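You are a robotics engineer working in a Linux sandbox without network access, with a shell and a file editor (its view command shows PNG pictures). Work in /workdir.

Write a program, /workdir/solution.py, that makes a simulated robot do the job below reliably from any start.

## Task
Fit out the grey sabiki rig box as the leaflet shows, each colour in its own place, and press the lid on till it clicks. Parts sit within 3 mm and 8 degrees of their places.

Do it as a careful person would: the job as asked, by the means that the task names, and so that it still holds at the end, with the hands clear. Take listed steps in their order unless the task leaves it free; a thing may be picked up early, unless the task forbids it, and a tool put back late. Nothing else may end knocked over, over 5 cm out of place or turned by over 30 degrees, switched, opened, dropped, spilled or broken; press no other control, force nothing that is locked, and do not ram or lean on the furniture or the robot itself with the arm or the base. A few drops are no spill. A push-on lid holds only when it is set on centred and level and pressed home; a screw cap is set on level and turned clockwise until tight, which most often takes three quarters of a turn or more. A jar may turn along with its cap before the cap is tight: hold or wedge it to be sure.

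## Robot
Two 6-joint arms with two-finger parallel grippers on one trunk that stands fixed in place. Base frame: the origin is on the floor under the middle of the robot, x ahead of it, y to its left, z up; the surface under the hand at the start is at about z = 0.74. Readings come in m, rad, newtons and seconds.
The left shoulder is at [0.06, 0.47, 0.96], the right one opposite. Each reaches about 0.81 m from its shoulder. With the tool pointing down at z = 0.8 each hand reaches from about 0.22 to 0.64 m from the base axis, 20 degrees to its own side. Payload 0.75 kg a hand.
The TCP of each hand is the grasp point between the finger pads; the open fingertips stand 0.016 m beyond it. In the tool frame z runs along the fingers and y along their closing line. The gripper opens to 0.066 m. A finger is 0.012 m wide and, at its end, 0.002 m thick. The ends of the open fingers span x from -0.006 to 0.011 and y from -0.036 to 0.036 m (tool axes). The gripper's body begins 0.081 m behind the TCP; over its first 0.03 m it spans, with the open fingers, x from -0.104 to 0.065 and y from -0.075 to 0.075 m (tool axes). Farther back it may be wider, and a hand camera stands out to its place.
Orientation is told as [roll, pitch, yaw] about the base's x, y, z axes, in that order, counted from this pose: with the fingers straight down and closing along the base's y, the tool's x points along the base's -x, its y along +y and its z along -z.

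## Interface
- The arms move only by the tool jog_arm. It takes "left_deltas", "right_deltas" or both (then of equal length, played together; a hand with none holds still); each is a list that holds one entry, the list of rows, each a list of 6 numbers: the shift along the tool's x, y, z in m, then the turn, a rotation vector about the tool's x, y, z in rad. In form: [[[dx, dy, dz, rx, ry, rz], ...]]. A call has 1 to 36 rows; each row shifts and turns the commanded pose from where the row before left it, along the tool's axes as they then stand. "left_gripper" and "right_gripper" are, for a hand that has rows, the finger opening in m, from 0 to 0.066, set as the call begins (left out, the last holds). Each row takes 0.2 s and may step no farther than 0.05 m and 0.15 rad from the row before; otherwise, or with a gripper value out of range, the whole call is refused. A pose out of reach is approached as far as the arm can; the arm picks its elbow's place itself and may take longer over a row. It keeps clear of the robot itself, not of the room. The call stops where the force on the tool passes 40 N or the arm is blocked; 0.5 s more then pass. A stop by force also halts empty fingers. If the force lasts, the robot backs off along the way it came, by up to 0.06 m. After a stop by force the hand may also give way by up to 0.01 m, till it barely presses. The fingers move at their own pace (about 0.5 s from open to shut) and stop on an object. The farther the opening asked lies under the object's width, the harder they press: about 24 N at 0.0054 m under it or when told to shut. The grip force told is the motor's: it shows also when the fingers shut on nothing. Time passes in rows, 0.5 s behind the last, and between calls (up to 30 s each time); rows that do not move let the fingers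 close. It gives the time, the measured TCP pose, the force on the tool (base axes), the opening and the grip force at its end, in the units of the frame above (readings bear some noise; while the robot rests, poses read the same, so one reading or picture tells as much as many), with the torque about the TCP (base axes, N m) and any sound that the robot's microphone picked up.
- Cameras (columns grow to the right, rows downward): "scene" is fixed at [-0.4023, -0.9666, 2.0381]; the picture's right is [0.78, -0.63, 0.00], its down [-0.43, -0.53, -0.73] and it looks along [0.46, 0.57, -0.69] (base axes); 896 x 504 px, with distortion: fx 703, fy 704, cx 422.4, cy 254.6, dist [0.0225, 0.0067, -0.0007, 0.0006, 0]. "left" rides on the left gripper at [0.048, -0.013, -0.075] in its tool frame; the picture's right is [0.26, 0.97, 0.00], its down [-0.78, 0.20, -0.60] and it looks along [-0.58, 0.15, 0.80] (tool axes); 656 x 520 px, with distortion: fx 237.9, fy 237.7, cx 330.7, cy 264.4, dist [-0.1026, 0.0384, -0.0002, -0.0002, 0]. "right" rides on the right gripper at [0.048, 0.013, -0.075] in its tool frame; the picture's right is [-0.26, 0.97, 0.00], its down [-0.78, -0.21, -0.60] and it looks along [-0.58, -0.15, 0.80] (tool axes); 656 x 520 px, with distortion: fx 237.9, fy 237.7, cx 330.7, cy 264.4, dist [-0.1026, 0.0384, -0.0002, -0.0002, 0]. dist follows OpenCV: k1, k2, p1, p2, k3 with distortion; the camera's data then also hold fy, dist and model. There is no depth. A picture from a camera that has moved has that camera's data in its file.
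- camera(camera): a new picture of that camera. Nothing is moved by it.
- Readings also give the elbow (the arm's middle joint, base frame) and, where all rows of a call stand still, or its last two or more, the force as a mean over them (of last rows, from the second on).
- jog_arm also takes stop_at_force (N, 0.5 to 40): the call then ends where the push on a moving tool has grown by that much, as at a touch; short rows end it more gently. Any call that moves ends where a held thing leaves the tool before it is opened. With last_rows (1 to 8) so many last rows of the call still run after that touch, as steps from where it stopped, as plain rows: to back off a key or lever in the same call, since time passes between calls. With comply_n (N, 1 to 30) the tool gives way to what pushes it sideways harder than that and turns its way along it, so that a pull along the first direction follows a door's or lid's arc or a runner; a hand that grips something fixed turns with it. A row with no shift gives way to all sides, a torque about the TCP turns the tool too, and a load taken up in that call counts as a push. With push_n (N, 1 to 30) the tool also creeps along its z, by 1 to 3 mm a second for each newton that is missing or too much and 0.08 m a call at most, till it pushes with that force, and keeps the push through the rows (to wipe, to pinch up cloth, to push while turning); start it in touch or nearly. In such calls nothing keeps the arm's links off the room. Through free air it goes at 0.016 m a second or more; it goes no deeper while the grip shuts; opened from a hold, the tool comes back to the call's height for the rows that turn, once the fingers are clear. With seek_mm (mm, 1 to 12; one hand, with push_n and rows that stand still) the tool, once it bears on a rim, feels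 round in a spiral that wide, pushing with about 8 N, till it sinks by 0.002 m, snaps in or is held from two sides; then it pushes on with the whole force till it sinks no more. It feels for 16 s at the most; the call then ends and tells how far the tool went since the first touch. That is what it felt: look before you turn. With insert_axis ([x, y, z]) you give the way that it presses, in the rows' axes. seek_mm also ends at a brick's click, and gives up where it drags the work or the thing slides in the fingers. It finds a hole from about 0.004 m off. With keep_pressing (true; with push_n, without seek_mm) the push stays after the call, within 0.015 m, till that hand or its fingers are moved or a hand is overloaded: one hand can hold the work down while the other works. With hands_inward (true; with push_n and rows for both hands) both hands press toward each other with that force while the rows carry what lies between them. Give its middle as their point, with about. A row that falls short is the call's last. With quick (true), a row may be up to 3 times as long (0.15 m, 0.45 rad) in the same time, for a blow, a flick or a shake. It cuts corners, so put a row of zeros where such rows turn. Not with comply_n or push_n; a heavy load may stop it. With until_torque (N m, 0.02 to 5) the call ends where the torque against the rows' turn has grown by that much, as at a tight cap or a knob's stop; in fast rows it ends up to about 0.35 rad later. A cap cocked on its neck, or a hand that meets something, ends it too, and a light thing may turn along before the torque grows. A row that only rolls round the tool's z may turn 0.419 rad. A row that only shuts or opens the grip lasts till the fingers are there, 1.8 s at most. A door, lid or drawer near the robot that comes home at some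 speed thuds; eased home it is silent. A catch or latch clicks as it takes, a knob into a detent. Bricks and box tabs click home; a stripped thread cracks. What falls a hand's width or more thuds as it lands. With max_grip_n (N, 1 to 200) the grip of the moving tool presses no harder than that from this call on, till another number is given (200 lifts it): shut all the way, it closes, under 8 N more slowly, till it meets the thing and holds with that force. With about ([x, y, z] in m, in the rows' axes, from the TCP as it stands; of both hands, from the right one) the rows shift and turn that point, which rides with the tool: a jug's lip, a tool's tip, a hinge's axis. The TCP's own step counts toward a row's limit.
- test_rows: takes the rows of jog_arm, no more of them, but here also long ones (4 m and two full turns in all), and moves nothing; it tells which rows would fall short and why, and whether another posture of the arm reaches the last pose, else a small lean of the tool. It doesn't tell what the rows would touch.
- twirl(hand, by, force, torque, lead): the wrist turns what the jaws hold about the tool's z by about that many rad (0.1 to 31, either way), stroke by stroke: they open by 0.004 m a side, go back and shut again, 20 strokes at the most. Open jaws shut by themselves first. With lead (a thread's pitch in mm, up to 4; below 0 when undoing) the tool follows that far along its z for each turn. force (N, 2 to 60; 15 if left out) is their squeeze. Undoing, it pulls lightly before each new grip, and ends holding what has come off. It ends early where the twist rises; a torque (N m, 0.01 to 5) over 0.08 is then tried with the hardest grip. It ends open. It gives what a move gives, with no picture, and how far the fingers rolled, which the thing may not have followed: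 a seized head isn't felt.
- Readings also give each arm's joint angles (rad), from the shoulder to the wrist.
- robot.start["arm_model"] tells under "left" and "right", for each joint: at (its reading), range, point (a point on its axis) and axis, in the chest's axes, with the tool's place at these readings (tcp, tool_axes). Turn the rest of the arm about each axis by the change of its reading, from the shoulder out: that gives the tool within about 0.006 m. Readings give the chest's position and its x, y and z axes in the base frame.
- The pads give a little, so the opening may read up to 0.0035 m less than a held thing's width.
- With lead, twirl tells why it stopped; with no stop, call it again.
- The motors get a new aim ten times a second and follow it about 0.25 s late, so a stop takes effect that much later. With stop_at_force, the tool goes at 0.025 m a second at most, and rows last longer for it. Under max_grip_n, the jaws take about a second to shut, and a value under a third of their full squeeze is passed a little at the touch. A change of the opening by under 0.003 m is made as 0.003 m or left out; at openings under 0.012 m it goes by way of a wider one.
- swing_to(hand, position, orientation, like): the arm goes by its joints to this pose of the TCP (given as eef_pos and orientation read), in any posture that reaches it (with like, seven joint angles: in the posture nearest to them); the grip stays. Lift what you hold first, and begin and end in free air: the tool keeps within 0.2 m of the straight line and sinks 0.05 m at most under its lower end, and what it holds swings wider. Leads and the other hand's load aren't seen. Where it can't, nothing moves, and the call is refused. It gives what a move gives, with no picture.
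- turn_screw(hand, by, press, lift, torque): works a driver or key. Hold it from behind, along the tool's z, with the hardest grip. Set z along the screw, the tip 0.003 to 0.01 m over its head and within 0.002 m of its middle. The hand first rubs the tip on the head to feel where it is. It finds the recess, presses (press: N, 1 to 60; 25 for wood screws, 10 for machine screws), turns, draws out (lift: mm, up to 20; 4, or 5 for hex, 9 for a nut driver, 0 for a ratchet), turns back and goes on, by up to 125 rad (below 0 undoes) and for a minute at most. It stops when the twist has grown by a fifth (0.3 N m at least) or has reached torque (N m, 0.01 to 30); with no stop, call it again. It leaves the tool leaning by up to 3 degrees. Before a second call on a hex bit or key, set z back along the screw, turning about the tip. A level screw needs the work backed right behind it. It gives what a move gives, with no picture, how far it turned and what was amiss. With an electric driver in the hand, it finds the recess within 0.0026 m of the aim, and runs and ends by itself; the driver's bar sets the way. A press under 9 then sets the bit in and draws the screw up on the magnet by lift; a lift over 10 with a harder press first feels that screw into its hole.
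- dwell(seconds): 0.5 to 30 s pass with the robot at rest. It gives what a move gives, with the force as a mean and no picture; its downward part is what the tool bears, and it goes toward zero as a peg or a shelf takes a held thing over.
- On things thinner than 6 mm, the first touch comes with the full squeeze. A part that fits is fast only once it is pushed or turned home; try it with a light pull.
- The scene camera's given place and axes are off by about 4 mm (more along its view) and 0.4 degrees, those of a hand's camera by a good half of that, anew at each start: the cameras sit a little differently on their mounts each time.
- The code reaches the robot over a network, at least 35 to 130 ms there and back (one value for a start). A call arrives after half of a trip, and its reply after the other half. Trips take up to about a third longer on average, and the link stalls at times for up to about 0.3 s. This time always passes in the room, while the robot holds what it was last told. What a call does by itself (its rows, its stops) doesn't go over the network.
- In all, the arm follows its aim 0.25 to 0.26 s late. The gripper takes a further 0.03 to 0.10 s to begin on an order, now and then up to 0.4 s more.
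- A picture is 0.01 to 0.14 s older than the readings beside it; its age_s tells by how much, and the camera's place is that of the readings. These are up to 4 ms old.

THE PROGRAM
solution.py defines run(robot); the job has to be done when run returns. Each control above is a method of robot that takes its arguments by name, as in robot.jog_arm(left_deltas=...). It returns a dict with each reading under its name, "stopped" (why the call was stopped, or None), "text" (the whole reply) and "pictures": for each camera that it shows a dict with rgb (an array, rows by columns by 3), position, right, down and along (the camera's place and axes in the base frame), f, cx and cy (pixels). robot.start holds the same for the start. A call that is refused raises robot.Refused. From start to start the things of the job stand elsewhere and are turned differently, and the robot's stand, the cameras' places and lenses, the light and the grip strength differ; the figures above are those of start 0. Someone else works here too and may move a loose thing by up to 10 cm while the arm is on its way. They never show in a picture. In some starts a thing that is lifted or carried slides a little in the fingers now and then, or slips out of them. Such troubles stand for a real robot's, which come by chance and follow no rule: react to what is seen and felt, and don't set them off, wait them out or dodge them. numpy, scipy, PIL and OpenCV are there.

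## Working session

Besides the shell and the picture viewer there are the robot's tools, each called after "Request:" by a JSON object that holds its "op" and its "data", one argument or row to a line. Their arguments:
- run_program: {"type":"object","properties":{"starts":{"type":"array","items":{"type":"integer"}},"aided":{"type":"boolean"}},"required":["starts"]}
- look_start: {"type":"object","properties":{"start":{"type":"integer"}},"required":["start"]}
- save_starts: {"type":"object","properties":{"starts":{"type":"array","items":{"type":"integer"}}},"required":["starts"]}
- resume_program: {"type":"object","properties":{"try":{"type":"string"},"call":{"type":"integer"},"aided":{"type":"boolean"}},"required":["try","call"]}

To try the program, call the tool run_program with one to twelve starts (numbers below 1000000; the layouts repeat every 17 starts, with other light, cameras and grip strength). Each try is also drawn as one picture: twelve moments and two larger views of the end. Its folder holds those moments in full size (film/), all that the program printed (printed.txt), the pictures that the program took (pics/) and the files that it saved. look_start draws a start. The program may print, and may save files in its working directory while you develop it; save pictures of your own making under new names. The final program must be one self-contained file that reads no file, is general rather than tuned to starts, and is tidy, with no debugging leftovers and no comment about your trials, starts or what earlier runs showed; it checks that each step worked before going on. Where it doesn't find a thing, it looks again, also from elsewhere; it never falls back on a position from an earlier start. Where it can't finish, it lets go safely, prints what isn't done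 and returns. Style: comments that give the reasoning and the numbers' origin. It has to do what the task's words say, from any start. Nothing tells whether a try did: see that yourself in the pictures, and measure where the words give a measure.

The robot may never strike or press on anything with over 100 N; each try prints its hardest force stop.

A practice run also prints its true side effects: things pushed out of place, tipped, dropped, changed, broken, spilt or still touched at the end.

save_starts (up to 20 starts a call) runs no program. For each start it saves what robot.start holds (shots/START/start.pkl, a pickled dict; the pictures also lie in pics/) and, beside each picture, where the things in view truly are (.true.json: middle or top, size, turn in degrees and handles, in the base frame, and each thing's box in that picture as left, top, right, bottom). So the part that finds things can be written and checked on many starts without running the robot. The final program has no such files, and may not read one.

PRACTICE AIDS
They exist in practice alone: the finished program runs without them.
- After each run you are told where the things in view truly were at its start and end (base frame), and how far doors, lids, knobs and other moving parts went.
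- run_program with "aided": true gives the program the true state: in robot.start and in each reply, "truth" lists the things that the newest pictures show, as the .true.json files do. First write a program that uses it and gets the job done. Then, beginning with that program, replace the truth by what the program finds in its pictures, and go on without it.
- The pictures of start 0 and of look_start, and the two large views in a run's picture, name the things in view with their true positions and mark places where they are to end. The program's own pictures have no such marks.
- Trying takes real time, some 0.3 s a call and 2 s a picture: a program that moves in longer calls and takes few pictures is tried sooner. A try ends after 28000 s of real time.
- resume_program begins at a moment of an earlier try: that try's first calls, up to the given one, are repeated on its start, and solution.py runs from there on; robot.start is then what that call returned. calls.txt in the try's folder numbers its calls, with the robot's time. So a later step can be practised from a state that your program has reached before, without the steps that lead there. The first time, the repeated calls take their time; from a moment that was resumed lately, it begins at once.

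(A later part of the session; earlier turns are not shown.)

```bash
cd /workdir && cat src/85_work.py
```

```text
# ------------------------------------------------------------------ taking

def in_place(part):
    if part.pose is None or part.host is not None and part.host.pose is None:
        return False
    return np.less(part.error(part.pose, part.place), part.tolerance).all()


def clear_of(terrain, tool, opening, height):
    """The tool's pose raised till the fingers stand this high over all that is near them."""
    return raised(tool, max(height - terrain.room(tool[None], finger_points(opening, 0), 5)[0], 0))


def approach(bench, part):
    """Bring open fingers above a grip on the part. Returns the route, the arm and the grip's number."""
    choice = None
    for _ in range(6):
        if part.pose is None and not bench.find(part):
            raise Setback("it is nowhere to be seen")
        route = Route(part, bench.arms, bench.terrain(part))
        choice = route.pick(bench.working, choice)
        if choice is None:
            part.lose(mirage=True)
            raise Setback("the fingers have no room around it")
        arm, grip = choice
        for height in (28, 5):
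            planned = part.pose
            goal = planned @ part.grips[grip]
            part.tried = arm, goal
            opening = rate(arm, route.terrain, goal[None], part.widths[grip])[1][0]
            if not opening:
                break
            above = clear_of(bench.terrain(), goal, opening, height)
            if height > 10:
                bench.travel(arm, above, opening)
            else:
                bench.check(arm, arm.land(above, opening=opening))
            view = bench.look(arm)
            if not bench.see(view, part, (0, 1.5, 2, part.footing), (0, 6, 10, part.footing)):
                bench.find(part, view)
                break
            if part.ambiguous:
                bench.reconsider(view, part)
            distance, angle = part.error(part.pose, planned)
            if distance > height / 2 or angle > height:
                break
            # Wide open fingers need no second look from close by.
            if height < 10 or opening - part.widths[grip] > 9 and distance < 2 and angle < 3:
                return route, arm, grip
    raise Setback("it is never where it was last seen")


def take(bench, part):
    """Shut the fingers on the part and find out how it sits in them. Returns the route and the arm."""
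    route, arm, grip = approach(bench, part)
    goal, width, opening = part.pose @ part.grips[grip], part.widths[grip], arm.gap
    above = clear_of(bench.terrain(), goal, opening, 5)
    bench.check(arm, arm.land(above, then=line(above, goal, 3.5)))
    if arm.miss(goal, TIPS)[1] > 4.5:
        bench.check(arm, arm.shift(raised(above, 10)))
        part.ambiguous = True
        raise Setback("a finger came down on something")
    arm.set_fingers(0, max_grip_n=part.squeeze)
    gap = arm.gap
    if not max(width - 4.5, 0.6) < gap < width + 2.5:
        arm.set_fingers(opening)
        bench.check(arm, arm.shift(raised(above, 10)))
        part.lose(mirage=gap < 0.6)
        raise Setback(f"the fingers shut to {gap:.1f} mm on {width:.1f} mm")

    # Between sides that differ by 2 mm, as the carton's do, the opening decides better than any picture.
    for alike in part.look_alikes(part.pose):
        other = width + 2 * (np.abs(goal[:3, 1] @ alike[:3, :3]) - np.abs(goal[:3, 1] @ part.pose[:3, :3])) @ part.half
        if part.axis is None and abs(other - gap) < abs(width - gap) - 1:
            part.pose, width = alike, other
    planned = inverse(part.pose) @ goal

    # The pads centre the part and square it up; along them it stays as the picture shows it.
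    bench.see(bench.look(arm), part, (0, 1, 3, (max(part.footing[0], 1), part.footing[1])))
    slid = inverse(arm.tool) @ part.pose @ planned @ pose(PAD)
    in_plane = pose(slid[:3, 3] * [1, 0, 1], rotation(rotvec(slid) * Y))
    arm.load = Load(part, in_plane @ pose(-PAD) @ inverse(planned), width, gap)
    return route, arm


# ------------------------------------------------------------------ placing

# Where the camera says a part is lined up and yet it sits on a rim, these shifts (mm) are tried in turn.
GROPING = [step()] * 3 + [step(*(1.3 * level(angle))[:2]) for angle in (0, 180, 90, 270)]


class Slid(Exception):
    """The part has moved so far in the fingers that the plan has to be made anew."""


class Setting:
    """Sets the part that an arm holds into a berth."""

    # How much better a slip has to match: more than chance can gain, or less once the part has failed to go in.
    UNLIKELY, LIKELY = 0.17, 0.08

    def __init__(self, bench, arm, route, berth, final):
        self.bench, self.arm, self.route, self.berth = bench, arm, route, berth
        self.load, self.part, self.planned = arm.load, arm.load.part, arm.load.pose
        self.host = self.part.host if final else None
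        self.final, self.spare = final, self.part.spare * final
        self.seat = inverse(self.host.pose) @ berth.pose if self.host else berth.pose

    @property
    def target(self):
        """The berth's pose; a round part keeps the spin that it has."""
        target = self.host.pose @ self.seat if self.host else self.seat
        return self.part.twin_nearest(target, self.arm.tool @ self.load.pose)

    def tool_at(self, offset):
        return nudged(self.target, offset) @ inverse(self.load.pose)

    def miss(self, offset):
        """How far the part's underside is from a step of the way: sideways, and in height."""
        corners = self.part.half * np.array(list(itertools.product((-1, 1), repeat=3)))
        underside = corners[np.argsort(corners @ self.target[2, :3])[:4]]
        return self.arm.miss(self.tool_at(offset), carry(self.load.pose, underside))

    def look(self, margin):
        view = self.bench.look(self.arm)
        self.bench.see_load(self.arm, view, margin)
        if self.host:
            self.bench.see(view, self.host, (0, 0.5, 0.5, LEVEL))
        distance, angle = self.part.error(self.load.pose, self.planned)
        if distance > 6 or angle > 6:
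            raise Slid

    def hover(self):
        """Arrive high enough that neither the arm's error nor a slip on the way makes the part touch."""
        tool = nudged(self.berth.pose, self.berth.way[0] + step(z=13)) @ inverse(self.load.pose)
        room = self.route.terrain.room(tool[None], self.arm.load_points(), 5)[0]
        self.bench.travel(self.arm, raised(tool, max(8 - room, 0)))
        self.look(self.UNLIKELY)

    def line_up(self, margin):
        """Rehearse the way down to just above the rim, so that the arm's sag there is known."""
        entry = self.berth.way[0]
        for _ in range(2):
            self.bench.check(self.arm, self.arm.land(self.tool_at(entry)))
            self.look(margin)
            sideways, height = self.miss(entry)
            if sideways < 1.5 and abs(height) < 2:
                break

    def passes(self, offset):
        """Whether the part has got down to a step of the way, if need be after a light rub on what it met."""
        def height():
            return offset[2] + self.miss(offset)[1]

        ceiling = np.inf if self.bench.clicked(self.part) else self.berth.ceiling(offset[2])
        if height() > ceiling:
            touching = offset + step(z=height() - offset[2] - 2)
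            ring = [self.tool_at(touching + step(*(1.6 * level(angle))[:2])) for angle in range(0, 405, 45)]
            down = line(self.tool_at(touching), self.tool_at(offset + step(z=-2.5)), 2)
            self.bench.check(self.arm, self.arm.follow(ring + down, sinking=True))
        return height() <= ceiling or self.bench.clicked(self.part)

    def go_in(self, aside):
        arm = self.arm
        way = [offset + aside for offset in self.berth.way]
        tools = [self.tool_at(offset) for offset in way]
        for number in range(1, len(way)):
            path = line(tools[number - 1], tools[number], 1.3 if way[number][2] > min(self.berth.rims, default=0) - 9 else 2.5)
            if self.berth.wag and way[number][2] > 5:
                path = line(tools[number - 1], tools[number], 0.7)
                wags = self.berth.wag * DEG * np.sin(np.arange(len(path))[::-1] * np.pi / 2)
                path = [tool @ turn(wag * Z) for tool, wag in zip(path, wags)]
            self.bench.check(arm, arm.land(tools[0], then=path) if number == 1 else arm.follow(path, sinking=True))
            if not self.passes(way[number]):
                self.bench.check(arm, arm.shift(tools[0], pace=4))
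                return False
        return True

    def let_go(self):
        arm, part, bench = self.arm, self.part, self.bench
        opening = rate(arm, self.route.terrain, self.tool_at(step())[None], self.load.width, self.spare)[1][0]
        opening = max(opening, opening_for(self.load.width, 1.5))
        part.pose, part.footing = self.target, SLOTTED if self.berth.depth else LEVEL
        arm.set_fingers(opening)
        arm.load = None
        bench.check(arm, arm.shift(clear_of(bench.terrain(), arm.tool, opening, 15), pace=4))
        if self.final and not bench.clicked(part):
            confirm(bench, part, bench.look(arm))

    def carry_out(self):
        """Returns whether the part went in."""
        self.hover()
        for number, aside in enumerate(GROPING):
            if number or self.berth.wag:
                self.line_up(self.LIKELY if number else self.UNLIKELY)
            if self.go_in(aside):
                self.let_go()
                return True
        return False


def confirm(bench, part, view):
    """See that a part sits where it was felt to go and not on a rim. In doubt, a second view decides."""
    expected, others = part.pose, bench.around(part)
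    guesses = [(0, 1, 1.5, SLOTTED)] + [(height, 1.5, 3, PERCHED) for height in (6, 12, 18)] + [(0, 5, 10, PERCHED)]

    def matches(view):
        return [fit_at_rest(view, part, raised(expected, height), others, *doubts) for height, *doubts in guesses]

    found = matches(view)
    part.pose = found[0].pose
    if in_place(part) and found[0].score > max(0.4, max(match.score for match in found) - 0.08):
        return
    part.pose = expected
    second = bench.look_at(expected[:3, 3] + (-20, 45 * np.sign(expected[1, 3] - view.eye[1]), 0), 125)
    views, found = ([view, second], found + matches(second)) if second else ([view], found)
    seated = fit_in_stereo(views, part, others, resting(part, 0.7, 1, (part.tolerance[1] / 5, 0.3)))
    best = max((fit_in_stereo(views, Body(part.shape, match.pose), others, spread(3, 4)) for match in found),
               key=lambda match: match.score)
    if max(seated.score, best.score) < part.least_score + 0.05:
        if not bench.find(part, views[-1]):
            part.pose = expected        # it was felt to go all the way down, and it lies nowhere else
    elif best.score > seated.score + 0.1 and best.pose[2, 3] > expected[2, 3] - 1:
        part.pose, part.footing = best.pose, PERCHED


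def put_aside(bench, arm):
    """Lay the load on the bare board just as it is held."""
    part, terrain = arm.load.part, bench.terrain()
    points = np.vstack([arm.load_points(), finger_points(opening_for(arm.load.width, 7), 0), BODY_POINTS])
    tools = np.array([pose(spot_at - (arm.tool @ arm.load.pose)[:3, 3] + 100 * Z) @ arm.tool for spot_at, _ in terrain.free_spots()])
    tools[:, 2, 3] += 2 - terrain.room(tools, points, 5)
    tool = tools[(posture_cost(arm, tools).clip(0, 99) + tools[:, 2, 3] / 10).argmin()]
    bench.travel(arm, tool)
    arm.set_fingers(opening_for(arm.load.width, 7))
    part.pose, arm.load = arm.tool @ arm.load.pose, None
    bench.check(arm, arm.shift(raised(arm.tool, 50)))
    part.lose()


def empty_hands(bench):
    for arm in bench.arms:
        if arm.load:
            put_aside(bench, arm)


def put(bench, arm, route):
    """Set the load in its place, or where it can be taken with a better grip."""
    for _ in range(5):
        choice = route.berth_for(arm)
        if choice is None:
            break
        try:
            if Setting(bench, arm, route, *choice).carry_out():
                return
            route.rule_out(choice[0])
        except Slid:
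            continue
    raise Setback("it does not go in as it is held")


def fit(bench, part):
    """Bring a part to its place. Returns whether it is seen to be there."""
    setbacks = 0
    for _ in range(9):
        if in_place(part) or bench.clicked(part) or setbacks > 4:
            break
        lost_at = part.last
        try:
            empty_hands(bench)
            route, arm = take(bench, part)
            put(bench, arm, route)
        except (Setback, bench.robot.Refused) as setback:
            print(f"{part.name}: {setback}")
            part.grudges += [part.tried] if part.tried else []
            setbacks += 1 + (part.pose is None and part.last is lost_at)      # a vain search of the whole table counts double
    return in_place(part) or bench.clicked(part)


# ------------------------------------------------------------------ the job

def pressing_pose(bench, point):
    """The arm and the tool's pose that set the shut fingertips on a point, leaning no more than the reach asks."""
    tools = products(spins(Z, 24), np.array([turn(lean * DEG * Y) for lean in range(-50, 51, 5)])) @ pose(axes=TOOL_DOWN)
    lower_edge = np.where(tools[:, 2, :1] > 0, (-1.2, 0, 15.7), (8.8, 0, 15.7))
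    tools[:, :3, 3] = point - np.einsum("nij,nj->ni", tools[:, :3, :3], lower_edge)
    costs = np.array([rate(arm, bench.terrain(), pose(8 * Z) @ tools, 0)[0] + 0.15 * (arm is not bench.working)
                      for arm in bench.arms])
    if not np.isfinite(costs.min()):
        raise Setback("the lid's handle is out of reach")
    side, number = np.unravel_index(costs.argmin(), costs.shape)
    return bench.arms[side], tools[number]


def press_home(bench, lid, y):
    """Press on the lid's handle, harder and harder till it clicks. Returns whether the lid is felt to be seated."""
    arm, touching = pressing_pose(bench, carry(lid.place, (0, y, lid.half[2])))
    bench.travel(arm, raised(touching, 15), 0)
    bench.look(arm)
    bench.check(arm, arm.land(raised(touching, -2)))
    seated = True
    # The robot stops a push at 40 N, but only a moment later: the last step gets to about 45 N.
    for force in (10, 15, 20, 25, 30, 34, 37, 50):
        if bench.clicked(lid) or arm.bear_down(force):
            break
        # A seated lid's handle is felt up to 2 mm high; one with a side on the lip, 5 mm.
        sideways, height = arm.miss(touching, TIPS)
        seated = force > 10 or height < 3.5
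        if sideways > 12 or not seated:
            break
    bench.check(arm, arm.shift(raised(touching, 25), pace=4))
    return seated


def review(bench, contents):
    """Look over the box from three sides, since a later part may have dragged an earlier one up."""
    views = list(filter(None, (bench.look_at((-35, y), 125) for y in (75, 0, -75))))
    for part in contents:
        if views and in_place(part):
            match = fit_in_stereo(views, part, bench.around(part), resting(part, 1, 2, SLOTTED))
            if match.count > 60 and match.score < 0.15:
                part.lose()


def do_job(bench):
    """Returns the names of what is not done."""
    bench.get_ready()
    bench.survey()
    *contents, lid = bench.parts
    for _ in range(4):
        for number, part in enumerate(contents):
            if not fit(bench, part):
                return [part.name for part in bench.parts[number:] if not in_place(part)]
        review(bench, contents)
        if not all(map(in_place, contents)):
            continue
        for arm in bench.arms:
            arm.clicked = False
        if fit(bench, lid):
            # In the middle, and if need be toward each end.
            seated = all(bench.clicked(lid) or press_home(bench, lid, y) for y in (0, 25, -25))
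            if bench.clicked(lid):
                return []
            if seated:      # it may hold without having been heard, and would then lift the box
                return ["the lid's click"]
            take(bench, lid)
        empty_hands(bench)      # off with the lid, for another look at what is under it
    return [part.name for part in bench.parts if not in_place(part)]


def run(robot):
    bench = Bench(robot)
    try:
        undone = do_job(bench)
        print("Not done: " + ", ".join(undone) if undone else "The box is fitted out and shut.")
    except (Setback, robot.Refused) as setback:
        print(f"Not done: {setback}")
    for _ in range(3):
        try:
            empty_hands(bench)
            bench.park()
            return
        except (Setback, robot.Refused) as setback:
            print(f"The hands are not clear yet: {setback}")
```

```bash
cd /workdir && cat src/80_bench.py src/60_plan.py
```

```text
# ------------------------------------------------------------------ the bench

class Bench:
    """What is known of the table and the arms, and the looks and trips that it takes to keep that up."""

    # Spots whose views from 220 mm overlap and together cover the board and the table around it.
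    LOOKOUTS = ((-100, 200), (-140, 10), (-130, -230), (100, -170), (100, 40), (110, 250), (0, -380), (-60, 380))

    def __init__(self, robot):
        self.robot, self.kit = robot, Body(kit_shape())
        self.parts = [part for group in leaflet_steps() for part in group]
        self.arms = [Arm(robot, side) for side in ("right", "left")]
        self.fixtures, self.ground = [self.kit], None
        self.working = None     # the arm that is out over the board

    def standing(self, *but):
        but += tuple(arm.load.part for arm in self.arms if arm.load)
        return [part for part in self.parts if part.pose is not None and part not in but]

    def around(self, *but):
        return self.fixtures + self.standing(*but)

    def terrain(self, *but):
        return Terrain(self.standing(*but), self.ground)

    def clicked(self, part):
        return part.snaps and any(arm.clicked for arm in self.arms)

    # -- getting ready

    def picture(self, camera):
        return View(self.robot.camera(camera=camera)["pictures"][camera])

    def fit_mount(self, arm):
        """Find where the camera sits on the hand from the outline of the fingers, wide open and nearly shut."""
        cov = spread(2.2, 0.2)      # the makers' figures
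        for opening in (20, WIDE_OPEN):
            arm.set_fingers(opening)
            view = self.picture(arm.side)
            view.pose = arm.mount
            match = fit_camera(view, arm.fingers(np.eye(4)), [], arm.mount, cov)
            if match.score > 0.4:
                arm.mount, cov = match.pose, match.cov

    def get_ready(self):
        view = View(self.robot.start["pictures"]["scene"])
        for arm in self.arms:
            arm.swing(arm.parked)
        kit_in_base = locate_kit(view, self.kit)
        if kit_in_base is None:
            view = self.picture("scene")
            kit_in_base = locate_kit(view, self.kit)
        if kit_in_base is None:
            raise Setback("the box is not to be seen")
        easel = locate_easel(view, self.kit)
        self.fixtures += [easel] if easel else []
        self.ground = Terrain(self.fixtures)
        for arm in self.arms:
            self.fit_mount(arm)
            arm.calibration = Calibration(arm.links, kit_in_base, arm.q)

    # -- looking

    def look(self, arm):
        """A picture of the hand's camera, placed by the kit in it. The arm's calibration learns from it."""
        view = self.picture(arm.side)
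        # The first match is searched for widely, and all later ones build on it. So it has to be a good one.
        doubts, toll, least = ((0, 0.1, 0.4), 0.08, 0.3) if arm.calibration.learnt else ((0.5, 1, 1, 1.5, 1.5), 0, 0.42)
        trials = []
        for doubt in doubts:
            calibration = copy.copy(arm.calibration)
            calibration.loosen(doubt)
            tool = calibration.tool(arm.q)
            view.pose = tool @ arm.mount
            match = fit_camera(view, [self.kit], self.around()[1:], tool, calibration.spread(arm.q), arm.carried(tool))
            trials.append((match.score - toll * len(trials), match, calibration))
            if match.score > 0.5:
                break
        _, match, calibration = max(trials, key=lambda trial: trial[0])
        if match.score > least:
            calibration.learn(arm.q, match)
            arm.calibration = calibration
            arm.q = calibration.joints(match.pose)      # finer than the joints read
        view.pose, view.hand = arm.tool @ arm.mount, arm.carried(arm.tool)
        return view

    def see(self, view, part, *guesses):
        """Bring a part's pose up to date. Returns whether it shows.

        A guess is a height over the last pose, a spread in place and in bearing, and a footing.
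        A later guess has to earn its place by a clearly better match.
        """
        best, bar, others, last = None, part.least_score, self.around(part), part.pose
        for height, shift, yaw, footing in guesses:
            match = fit_at_rest(view, part, raised(last, height), others, shift, yaw, footing)
            if match.score > bar and match.count >= 12:
                best, bar = match, match.score + 0.08
                part.pose, part.footing = match.pose, footing
            bar = max(bar, part.least_score + 0.1)
            if bar > 0.8:
                break
        return best is not None

    def see_load(self, arm, view, margin):
        """Bring the pose of the part in the fingers up to date. A slip has to match better by the margin.

        One camera can hardly tell how far a small part is. But the pads leave it free only in their own plane,
        so the likely slips are tried one by one: along the fingers, downward, round the pads, and any of these.
        """
        tool, load = arm.tool, arm.load
        down = unit(-tool[2, :3] * [1, 0, 1])
        slips = [(far * way, (0.5, 0.3, 2.5), 2) for way in [Z] + [down] * bool(down[2] < 0.97) for far in (-4, 4, 10)]
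        slips += [(0 * Z, (0.8, 0.3, 1.5), 12), (6 * down, (0.8, 0.3, 3), 12), (4 * down, (4, 0.4, 5), 10)]
        rocking = min(1.2, 0.6 / load.part.shape.radius / DEG)      # a grip that holds lets no end move far
        trials = [(load.seat, (0.5, 0.3, 0.6), rocking)] + [(pose(slip) @ load.gripped, *rest) for slip, *rest in slips]
        bar = load.part.least_score
        for number, (where, shift, angle) in enumerate(trials):
            body = Body(load.part.shape, tool @ where)
            cov = spread(shift, (0.7, angle, 0.7), tool, body.pose[:3, 3] - carry(tool, PAD))
            match = fit_body(view, body, self.around(), cov, arm.fingers(tool))
            found = inverse(tool) @ match.pose
            between_pads = number == 0 or abs(carry(found @ inverse(load.gripped), PAD)[1]) < 1.5
            if match.score > bar and match.count >= 12 and between_pads:
                load.pose, load.seat = found, found if number else load.seat
                bar = match.score + (0.04 if number else margin)
            if bar > 0.8:
                break
        view.hand = arm.carried(tool)

    # -- trips

    def travel(self, arm, goal, opening=None):
        """Go up, across above everything, and down to a pose of the tool."""
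        if self.working not in (None, arm):
            self.park()
        self.working = arm
        if not arm.aim_known:
            self.check(arm, arm.shift(raised(arm.tool, max(150 - arm.tool[2, 3], 0))))
            arm.swing(arm.q)
        points = np.vstack([BODY_POINTS, finger_points(max(arm.gap, opening or 0), 0), arm.load_points()])
        start, end, terrain = arm.tool, raised(goal, arm.DROP), self.terrain()
        q_from, q_to = arm.calibration.joints(np.array([start, end]))
        distance = np.linalg.norm((end - start)[:2, 3])
        # The bearing goes the way of the joints, so that the wrist never meets its stops.
        shares = np.r_[0, eased(int(max(distance / 32, np.abs(q_to - q_from).max() / 0.11)) + 2)]
        path = np.array([pose(start[:3, 3] + share * (end - start)[:3, 3],
                              arm.calibration.tool(q_from + share * (q_to - q_from))[:3, :3]) for share in shares])
        path[0], path[-1] = start, end
        lifts = (8 - terrain.room(path, points, 9)).clip(0)
        if distance > 25:
            lifts = np.maximum(lifts, [TRAVEL_Z - carry(tool, points)[:, 2].min() for tool in path])
        heights = path[:, 2, 3] + lifts
        # One crest and no dips, since the arm cuts corners.
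        heights = np.minimum(np.maximum.accumulate(heights), np.maximum.accumulate(heights[::-1])[::-1])
        path[:, 2, 3] = np.maximum(heights, np.maximum(np.r_[heights[1:], 0], np.r_[0, heights[:-1]]))
        # A part is drawn out of its holder slowly.
        drawn = raised(start, min(path[0, 2, 3] - start[2, 3], 18))
        rise = line(start, drawn, 4) + line(drawn, path[0], 12) if arm.load else line(start, path[0], 12)
        self.check(arm, arm.land(goal, rise + list(path), opening=opening))

    def check(self, arm, stopped):
        """Raise a setback if a move did not run to its end or the load has gone."""
        if arm.load and (arm.gap < 0.4 * arm.load.gap or "left the tool" in (stopped or "")):
            part, here, arm.load = arm.load.part, arm.tool @ arm.load.pose, None
            part.ambiguous = True
            if np.linalg.norm((here - part.pose)[:2, 3]) > 10:      # else it has most likely fallen back where it was
                part.pose = here
                part.lose()
            raise Setback("it slipped out of the fingers")
        if stopped:
            raise Setback(stopped)

    def park(self):
        arm = self.working
        if arm is not None:
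            self.travel(arm, arm.calibration.tool(arm.parked))
            self.working = None

    def look_at(self, spot, distance, arm=None):
        """A view with the spot in the upper part of the picture, which the fingers leave free; None if out of reach."""
        own_side = self.arms[int(spot[1] > 20)]
        for arm in [arm] if arm else [self.working or own_side, own_side] if abs(spot[1]) < 100 else [own_side]:
            for lean in range(0, 50, 5):
                tool = pose((*spot[:2], 0), rotation(-lean * DEG * Y) @ TOOL_DOWN)
                tool = tool @ pose(-arm.mount[:3, 3] * [1, 1, 0] - distance * Z)
                if posture_cost(arm, tool[None])[0] < 0.15 and tool[0, 3] < 20:     # no farther out, for the easel's sake
                    self.travel(arm, tool, WIDE_OPEN)
                    return self.look(arm)
        return None

    def first_look(self, arm, spots):
        """Look from high up till the arm knows where it is."""
        for spot in spots:
            view = self.look_at(spot, 220, arm)
            if arm.calibration.learnt:
                return view
        raise Setback(f"the {arm.side} hand's camera does not make out the kit")

    # -- finding

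    def sort_winders(self, view, winders):
        """Tell which winder stands where in their stand, by the colours of their flanges."""
        tints = Tints(view, self.around())
        pixels = np.stack(np.meshgrid(*(np.arange(0, size, 2) for size in view.size)), -1).reshape(-1, 2)
        _, colour, owner = cast(winders + self.fixtures + view.hand, view.eye, view.rays(pixels))
        flanges = [pixels[(owner == i) & (unit(colour) @ unit(winder.colour) > 0.999)] for i, winder in enumerate(winders)]
        if min(map(len, flanges)) < 10:
            raise Setback("the winders' stand is not to be seen")
        votes = np.array([[lookup(like, flange).mean() for flange in flanges]
                          for like in (tints.like(winder.colour) for winder in winders)])
        for winder, slot in zip(winders, linear_sum_assignment(-np.log(votes + 1e-9))[1]):
            winder.pose = winder.homes[slot].pose

    def sight(self, parts, views):
        """Search the views for these parts, till all are found for sure; else the best sighting counts."""
        sightings = {part: Sighting() for part in parts}
        for view in filter(None, views):
            for part in parts:
                if sightings[part].score < Sighting.SURE:
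                    others = self.around(part, *(other for other in parts if sightings[other].score < Sighting.SURE))
                    best = search(view, part, others, Terrain(others[len(self.fixtures):], self.ground), sightings[part])
                    sightings[part], part.pose, part.footing, part.ambiguous = best, best.pose, best.footing, True
            if all(sighting.score >= Sighting.SURE for sighting in sightings.values()):
                break

    def reconsider(self, view, part):
        """From afar, a part that stands may look like one that lies. So a close view is searched afresh."""
        hunch = Sighting(part.pose, part.footing, 0)
        best = search(view, part, self.around(part), self.terrain(part), hunch, hunch)
        part.pose, part.footing = best.pose, best.footing
        part.ambiguous = abs(best.pose[2, 3] - hunch.pose[2, 3]) > 3

    def find(self, part, view=None):
        """Look for a part in the view at hand, around where it last was, and all over the table. Returns whether it shows."""
        part.lose()
        spots = sorted(self.LOOKOUTS, key=lambda spot: np.linalg.norm(spot - part.last[:2]))
        trips = [(part.last - 25 * X, 150)] + [(spot, 220) for spot in spots]
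        self.sight([part], itertools.chain([view], itertools.starmap(self.look_at, trips)))
        return part.pose is not None

    def survey(self):
        """Get a first idea of where everything is. Each part is looked at again before it is taken."""
        right, left = self.arms
        winders = [part for part in self.parts if len(part.homes) > 1]
        for part in self.parts:
            if part.homes:
                part.pose = part.homes[winders.index(part) if part in winders else 0].pose
        views = [self.first_look(left, ((-100, 200), (-80, 60), (-130, 130)))]
        self.sort_winders(self.look_at((STAND_X, 250), 130) or views[0], winders)
        views.insert(0, self.first_look(right, ((-140, 10), (-60, -60), (-130, -130))))
        # The lid comes first, as it hides the most.
        loose = sorted((part for part in self.parts if not part.homes), key=lambda part: -part.shape.radius)
        self.sight(loose, itertools.chain(views, (self.look_at(spot, 220) for spot in self.LOOKOUTS[2:])))
# ------------------------------------------------------------------ room for the hand

class Terrain:
    """The height of whatever stands on the table, on a grid of 1 mm in kit axes."""

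    CORNER, SIZE = np.array([-320, -600]), (720, 1200)

    def __init__(self, bodies, base=None):
        self.heights = np.full(self.SIZE, TABLE_Z, np.float32) if base is None else base.heights.copy()
        self._grown = {}
        for body in bodies:
            for solid in body.shape.solids:
                self._add(solid, body.pose)

    def _add(self, solid, where):
        corners = carry(where, solid.corners)[:, :2] - self.CORNER
        low, high = np.floor(corners.min(0)).clip(0, self.SIZE).astype(int), np.ceil(corners.max(0) + 1).clip(0, self.SIZE).astype(int)
        x, y = np.ogrid[low[0]:high[0], low[1]:high[1]]
        normals = solid.normals @ where[:3, :3].T
        offsets = solid.offsets + normals @ where[:3, 3] - normals[:, :2] @ self.CORNER
        top, bottom = np.full((x.size, y.size), np.inf), np.full((x.size, y.size), -np.inf)
        for (a, b, c), offset in zip(normals, offsets):
            # Steep faces are pushed out by a third of a cell, so that thin plates leave no gaps.
            limit = (offset + 0.3 * np.hypot(a, b) - a * x - b * y) / (c if abs(c) > 1e-6 else 1e-6)
            top, bottom = (top, np.maximum(bottom, limit)) if c < -1e-6 else (np.minimum(top, limit), bottom)
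        patch = self.heights[low[0]:high[0], low[1]:high[1]]
        patch[:] = np.where(top > bottom, np.maximum(patch, top), patch)

    def grown(self, margin):
        if margin not in self._grown:
            offsets = np.arange(-int(margin), int(margin) + 1)
            disc = (np.hypot(*np.meshgrid(offsets, offsets)) <= margin).astype(np.uint8)
            self._grown[margin] = cv2.dilate(self.heights, disc)
        return self._grown[margin]

    def under(self, points, margin):
        """The greatest height within the margin of each point."""
        cells = np.rint(points[..., :2] - self.CORNER).astype(np.int32)
        return self.grown(margin)[cells[..., 0].clip(0, self.SIZE[0] - 1), cells[..., 1].clip(0, self.SIZE[1] - 1)]

    def room(self, poses, points, margin):
        """For each pose, how far the points that it carries stay above the terrain."""
        placed = points.astype(np.float32) @ np.swapaxes(poses[:, :3, :3], 1, 2).astype(np.float32) + poses[:, None, :3, 3].astype(np.float32)
        return (placed[..., 2] - self.under(placed, margin)).min(1)

    def free_spots(self):
        """The four roomiest spots on the bare board, each with its distance from anything else."""
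        bare = cv2.distanceTransform((np.abs(self.heights) < 0.5).astype(np.uint8), cv2.DIST_L2, 5)
        for _ in range(4):
            cell = np.unravel_index(bare.argmax(), bare.shape)
            yield np.r_[cell + self.CORNER, 0], bare[cell]
            cv2.circle(bare, (int(cell[1]), int(cell[0])), 80, 0, -1)


def finger_points(opening, width):
    """Points on both fingers when open, and on their tips when shut on this width."""
    points = []
    for back in (0, 2.5, 5, 8, 12, 17, 23, 30, 38, 47, 57, 68):
        xs = np.linspace(-1.2 - 0.36 * back, 8.8 + 0.2 * back + 6 * (back > 55), 4 + int(back > 10) + int(back > 25))
        points += [(x, opening / 2 + 1.1 + 0.43 * back, 15.7 - back) for x in xs]
        points += [(x, width / 2 + 0.1 * back + 0.5, 15.7 - back) for x in xs[[0, -1]]]
    return np.vstack([points, np.multiply(points, [1, -1, 1])])


def body_points():
    """Points on the gripper's body, within the robot's data and as the scene camera shows it.

    The fingers' rail is wide but shallow; the camera stands out in front and a narrow housing behind.
    """
    points = [(x, y, z) for x, z in ((-32, -111), (-32, -81), (-16, -81), (0, -81), (16, -81), (32, -81), (32, -111))
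              for y in np.linspace(-75, 75, 11)]
    points += [(x, y, z) for x, z in ((42, -74), (58, -66), (68, -76), (68, -95)) for y in np.linspace(-28, 28, 5)]
    points += [(x, y, z) for x, z in ((-62, -110), (-76, -104), (-90, -98), (-104, -92), (-110, -104), (-116, -118))
               for y in np.linspace(-24, 24, 4)]
    points += [(60 * np.cos(a), 60 * np.sin(a), z) for a in np.arange(12) * np.pi / 6 for z in (-150, -200, -240)]
    return np.array(points)


BODY_POINTS = body_points()
DECK_X, DECK_Z = 185, 855       # base frame: by test_rows, the robot keeps its hands out of the space before and under these

# From roomy to tight: the gap at each side of the part, the gap around the fingers, and a cost.
FITS = ((7, 5, 0), (5, 3.5, 0.1), (3.5, 2.5, 0.3), (2.5, 1.5, 0.7), (2, 0.9, 1.5))
SNUG = (0.5, 0, 1.6)    # enough to let go: the neighbours that the fingers then nudge all have a millimetre of play
TRAVEL_Z = 72       # above all that stands on the board; the lid's handle is the highest at 62


def opening_for(width, gap):
    return min(width + 2 * gap, WIDE_OPEN)


def posture_cost(arm, tools):
    q = arm.calibration.joints(tools)
    low, high = arm.links.limits
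    spare = np.minimum(q - low, high - q).min(1)
    # Near a straight elbow or wrist, small moves of the hand need large ones of the joints.
    cost = 4 * (0.9 - q[:, 2]).clip(0) ** 2 + 4 * (0.6 - q[:, 4]).clip(0) ** 2 + 0.02 * np.abs(q[:, 5])
    cost += 100 * (0.15 - spare).clip(0) ** 2 + 40 * (0.65 - q[:, 2]).clip(0) ** 2
    in_base = arm.links.forward(q)
    x, z = (in_base[:, axis, :3] @ BODY_POINTS.T + in_base[:, axis, 3:] for axis in (0, 2))
    on_deck = ((x < DECK_X) & (z < DECK_Z)).any(1)
    return np.where((spare > 0.02) & (q[:, 2] > 0.45) & (q[:, 4] > 0.3) & ~on_deck, cost, np.inf)


def rate(arm, terrain, tools, width, spare=0):
    """The cost of having the hand at each of these poses around a part, and the opening to use there."""
    cost = posture_cost(arm, tools) + 0.5 * (np.arccos(-tools[:, 2, 2].clip(-1, 1)) / (45 * DEG)) ** 2
    cost += 1.5 * (tools[:, 2, :3] @ arm.mount[:3, 2] + 0.75).clip(0) ** 2      # a camera that looks down sees best
    opening = np.zeros(len(tools))
    rows = np.flatnonzero(np.isfinite(cost))
    # The body should keep 9 mm off everything; it may come nearer only where nothing else will do.
    wide, narrow = (terrain.room(tools[rows], BODY_POINTS, margin) for margin in (9, 4))
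    cost[rows] += np.where(wide > 3, (1 - wide / 20).clip(0) ** 2, np.where(narrow > 0, 6, np.inf))
    cost[rows[np.isinf(posture_cost(arm, pose(40 * Z) @ tools[rows]))]] = np.inf        # the way down from above
    rows = np.flatnonzero(np.isfinite(cost))
    for gap, margin, price in FITS + (SNUG,) * bool(spare):
        lifted = raised(np.eye(4), spare) @ tools[rows]
        fits = terrain.room(lifted, finger_points(opening_for(width, gap), width), margin) > 0.8
        cost[rows[fits]] += price
        opening[rows[fits]] = opening_for(width, gap)
        rows = rows[~fits]
    cost[rows] = np.inf
    return cost, opening


def rate_grips(arm, terrain, part, poses, spare=0):
    """The cost of each of the part's grips (columns) at each of its poses (rows)."""
    cost = np.full((len(poses), len(part.grips)), np.inf)
    ups = poses[:, 2, :3]
    # The hand comes straight down, so the fingers have to close about level, and it leans 60 degrees at most.
    fair = (ups @ part.grips[:, :3, 2].T < -0.49) & (np.abs(ups @ part.grips[:, :3, 1].T) < 0.3) & clear_grips(part)
    for width in np.unique(part.widths):
        rows, columns = np.nonzero(fair & (part.widths == width))
        if len(rows):
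            tools = poses[rows] @ part.grips[columns]
            keys = np.rint(tools[:, :3].reshape(-1, 12) * np.tile([200, 200, 200, 5], 3) + 0.123) @ np.sqrt(np.arange(2, 14) + 0.37)
            _, firsts, copies = np.unique(keys, return_index=True, return_inverse=True)
            cost[rows, columns] = rate(arm, terrain, tools[firsts], width, spare)[0][copies] + part.grip_costs[columns] / 2
    return cost


@functools.cache
def clear_grips(part):
    """Which grips keep the gripper's body 4 mm off the part itself."""
    points = BODY_POINTS @ np.swapaxes(part.grips[:, :3, :3], 1, 2) + part.grips[:, None, :3, 3]
    low, high = part.shape.corners.min(0) - 4, part.shape.corners.max(0) + 4
    near = ((points > low) & (points < high)).all(-1)
    inside = np.zeros_like(near)
    for solid in part.shape.solids:
        inside[near] |= (points[near] @ solid.normals.T - solid.offsets < 4).all(-1)
    return ~inside.any(1)


class Route:
    """The cheapest way of a part to its place: with one grip, or set down and taken anew up to twice."""

    REGRIP = 2.0

    def __init__(self, part, arms, terrain):
        self.part, self.arms, self.terrain = part, arms, terrain
        self.berths = [part.berth.at(where) for where in part.place @ part.twins]
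        # A part from a holder keeps the bearing that it has there, which is the leaflet's.
        self.to_go = np.where(np.arange(len(self.berths)) > 0, 0.4 * bool(part.homes), 0.0)
        self.finals = len(self.berths)
        self.placing = self._rate(self.berths, part.spare)
        self.widened = False

    def _rate(self, berths, spare):
        poses = np.array([berth.pose for berth in berths])
        return np.array([rate_grips(arm, self.terrain, self.part, poses, spare) for arm in self.arms])

    def _add_stops(self):
        part, stops = self.part, []
        for berth in part.relays:
            if self.terrain.under(berth.pose[:3, 3], 0) < berth.pose[2, 3] - 8:     # no other part sits there
                stops += [berth.at(where) for where in berth.pose @ part.twins]
        if not part.relays or part.host is not None:
            for spot_at, room in self.terrain.free_spots():
                stops += [Berth(pose(spot_at) @ spin @ rest) for rest in part.rests for spin in spins(Z, 24)
                          if np.linalg.norm((rest[:3, :3] @ part.half)[:2]) + 5 < room]
        self.widened = True
        if not stops:
            return
        costs = self._rate(stops, 0)
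        self.berths += stops
        self.placing = np.concatenate([self.placing, costs], 1)
        self.to_go = np.r_[self.to_go, np.full(len(stops), np.inf)]
        for _ in range(2):
            self.to_go[self.finals:] = self.REGRIP + (costs + self._onward()[:, None]).min((0, 2))

    def _onward(self):
        """For each arm and grip, the cost of all that follows the pick."""
        return (self.placing + self.to_go[:, None]).min(1)

    def pick(self, working, favoured=None):
        """The arm and the number of the grip to take the part with from where it is now, or None."""
        cost = self._rate([Berth(self.part.pose)], 0)[:, 0]
        cost += np.array([[0.15 * (arm is not working)] for arm in self.arms])
        for arm, tool in self.part.grudges:
            alike = np.einsum("nij,ij->n", (self.part.pose @ self.part.grips)[:, :3, :3], tool[:3, :3]) > 2.8    # 26 degrees
            cost[self.arms.index(arm)] += 0.4 * alike
        if favoured is not None:
            cost[self.arms.index(favoured[0]), favoured[1]] -= 0.5
        if (cost + self._onward()).min() > self.REGRIP + 0.5 and not self.widened:
            self._add_stops()
        total = cost + self._onward()
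        arm, grip = np.unravel_index(total.argmin(), total.shape)
        return (self.arms[arm], grip) if np.isfinite(total.min()) else None

    def rule_out(self, berth):
        """Give up a berth, with its twins, for the present grip."""
        if not self.widened:
            self._add_stops()
        self.to_go[[np.allclose(other.pose[:3, 3], berth.pose[:3, 3]) for other in self.berths]] = np.inf

    def berth_for(self, arm):
        """The berth to bring the part to as it sits in the hand, and whether that is its place; or None."""
        tools = np.array([berth.pose for berth in self.berths]) @ inverse(arm.load.pose)
        total = self.to_go.copy()
        for rows, spare in ((slice(self.finals), self.part.spare), (slice(self.finals, None), 0)):
            total[rows] += rate(arm, self.terrain, tools[rows], arm.load.width, spare)[0]
        total[(tools[:, 2, 2] > -0.45) | (np.abs(tools[:, 2, 1]) > 0.3)] = np.inf
        if np.isfinite(total.min()):
            return self.berths[total.argmin()], total.argmin() < self.finals
        if not self.widened:
            self._add_stops()
            return self.berth_for(arm)
        return None
```

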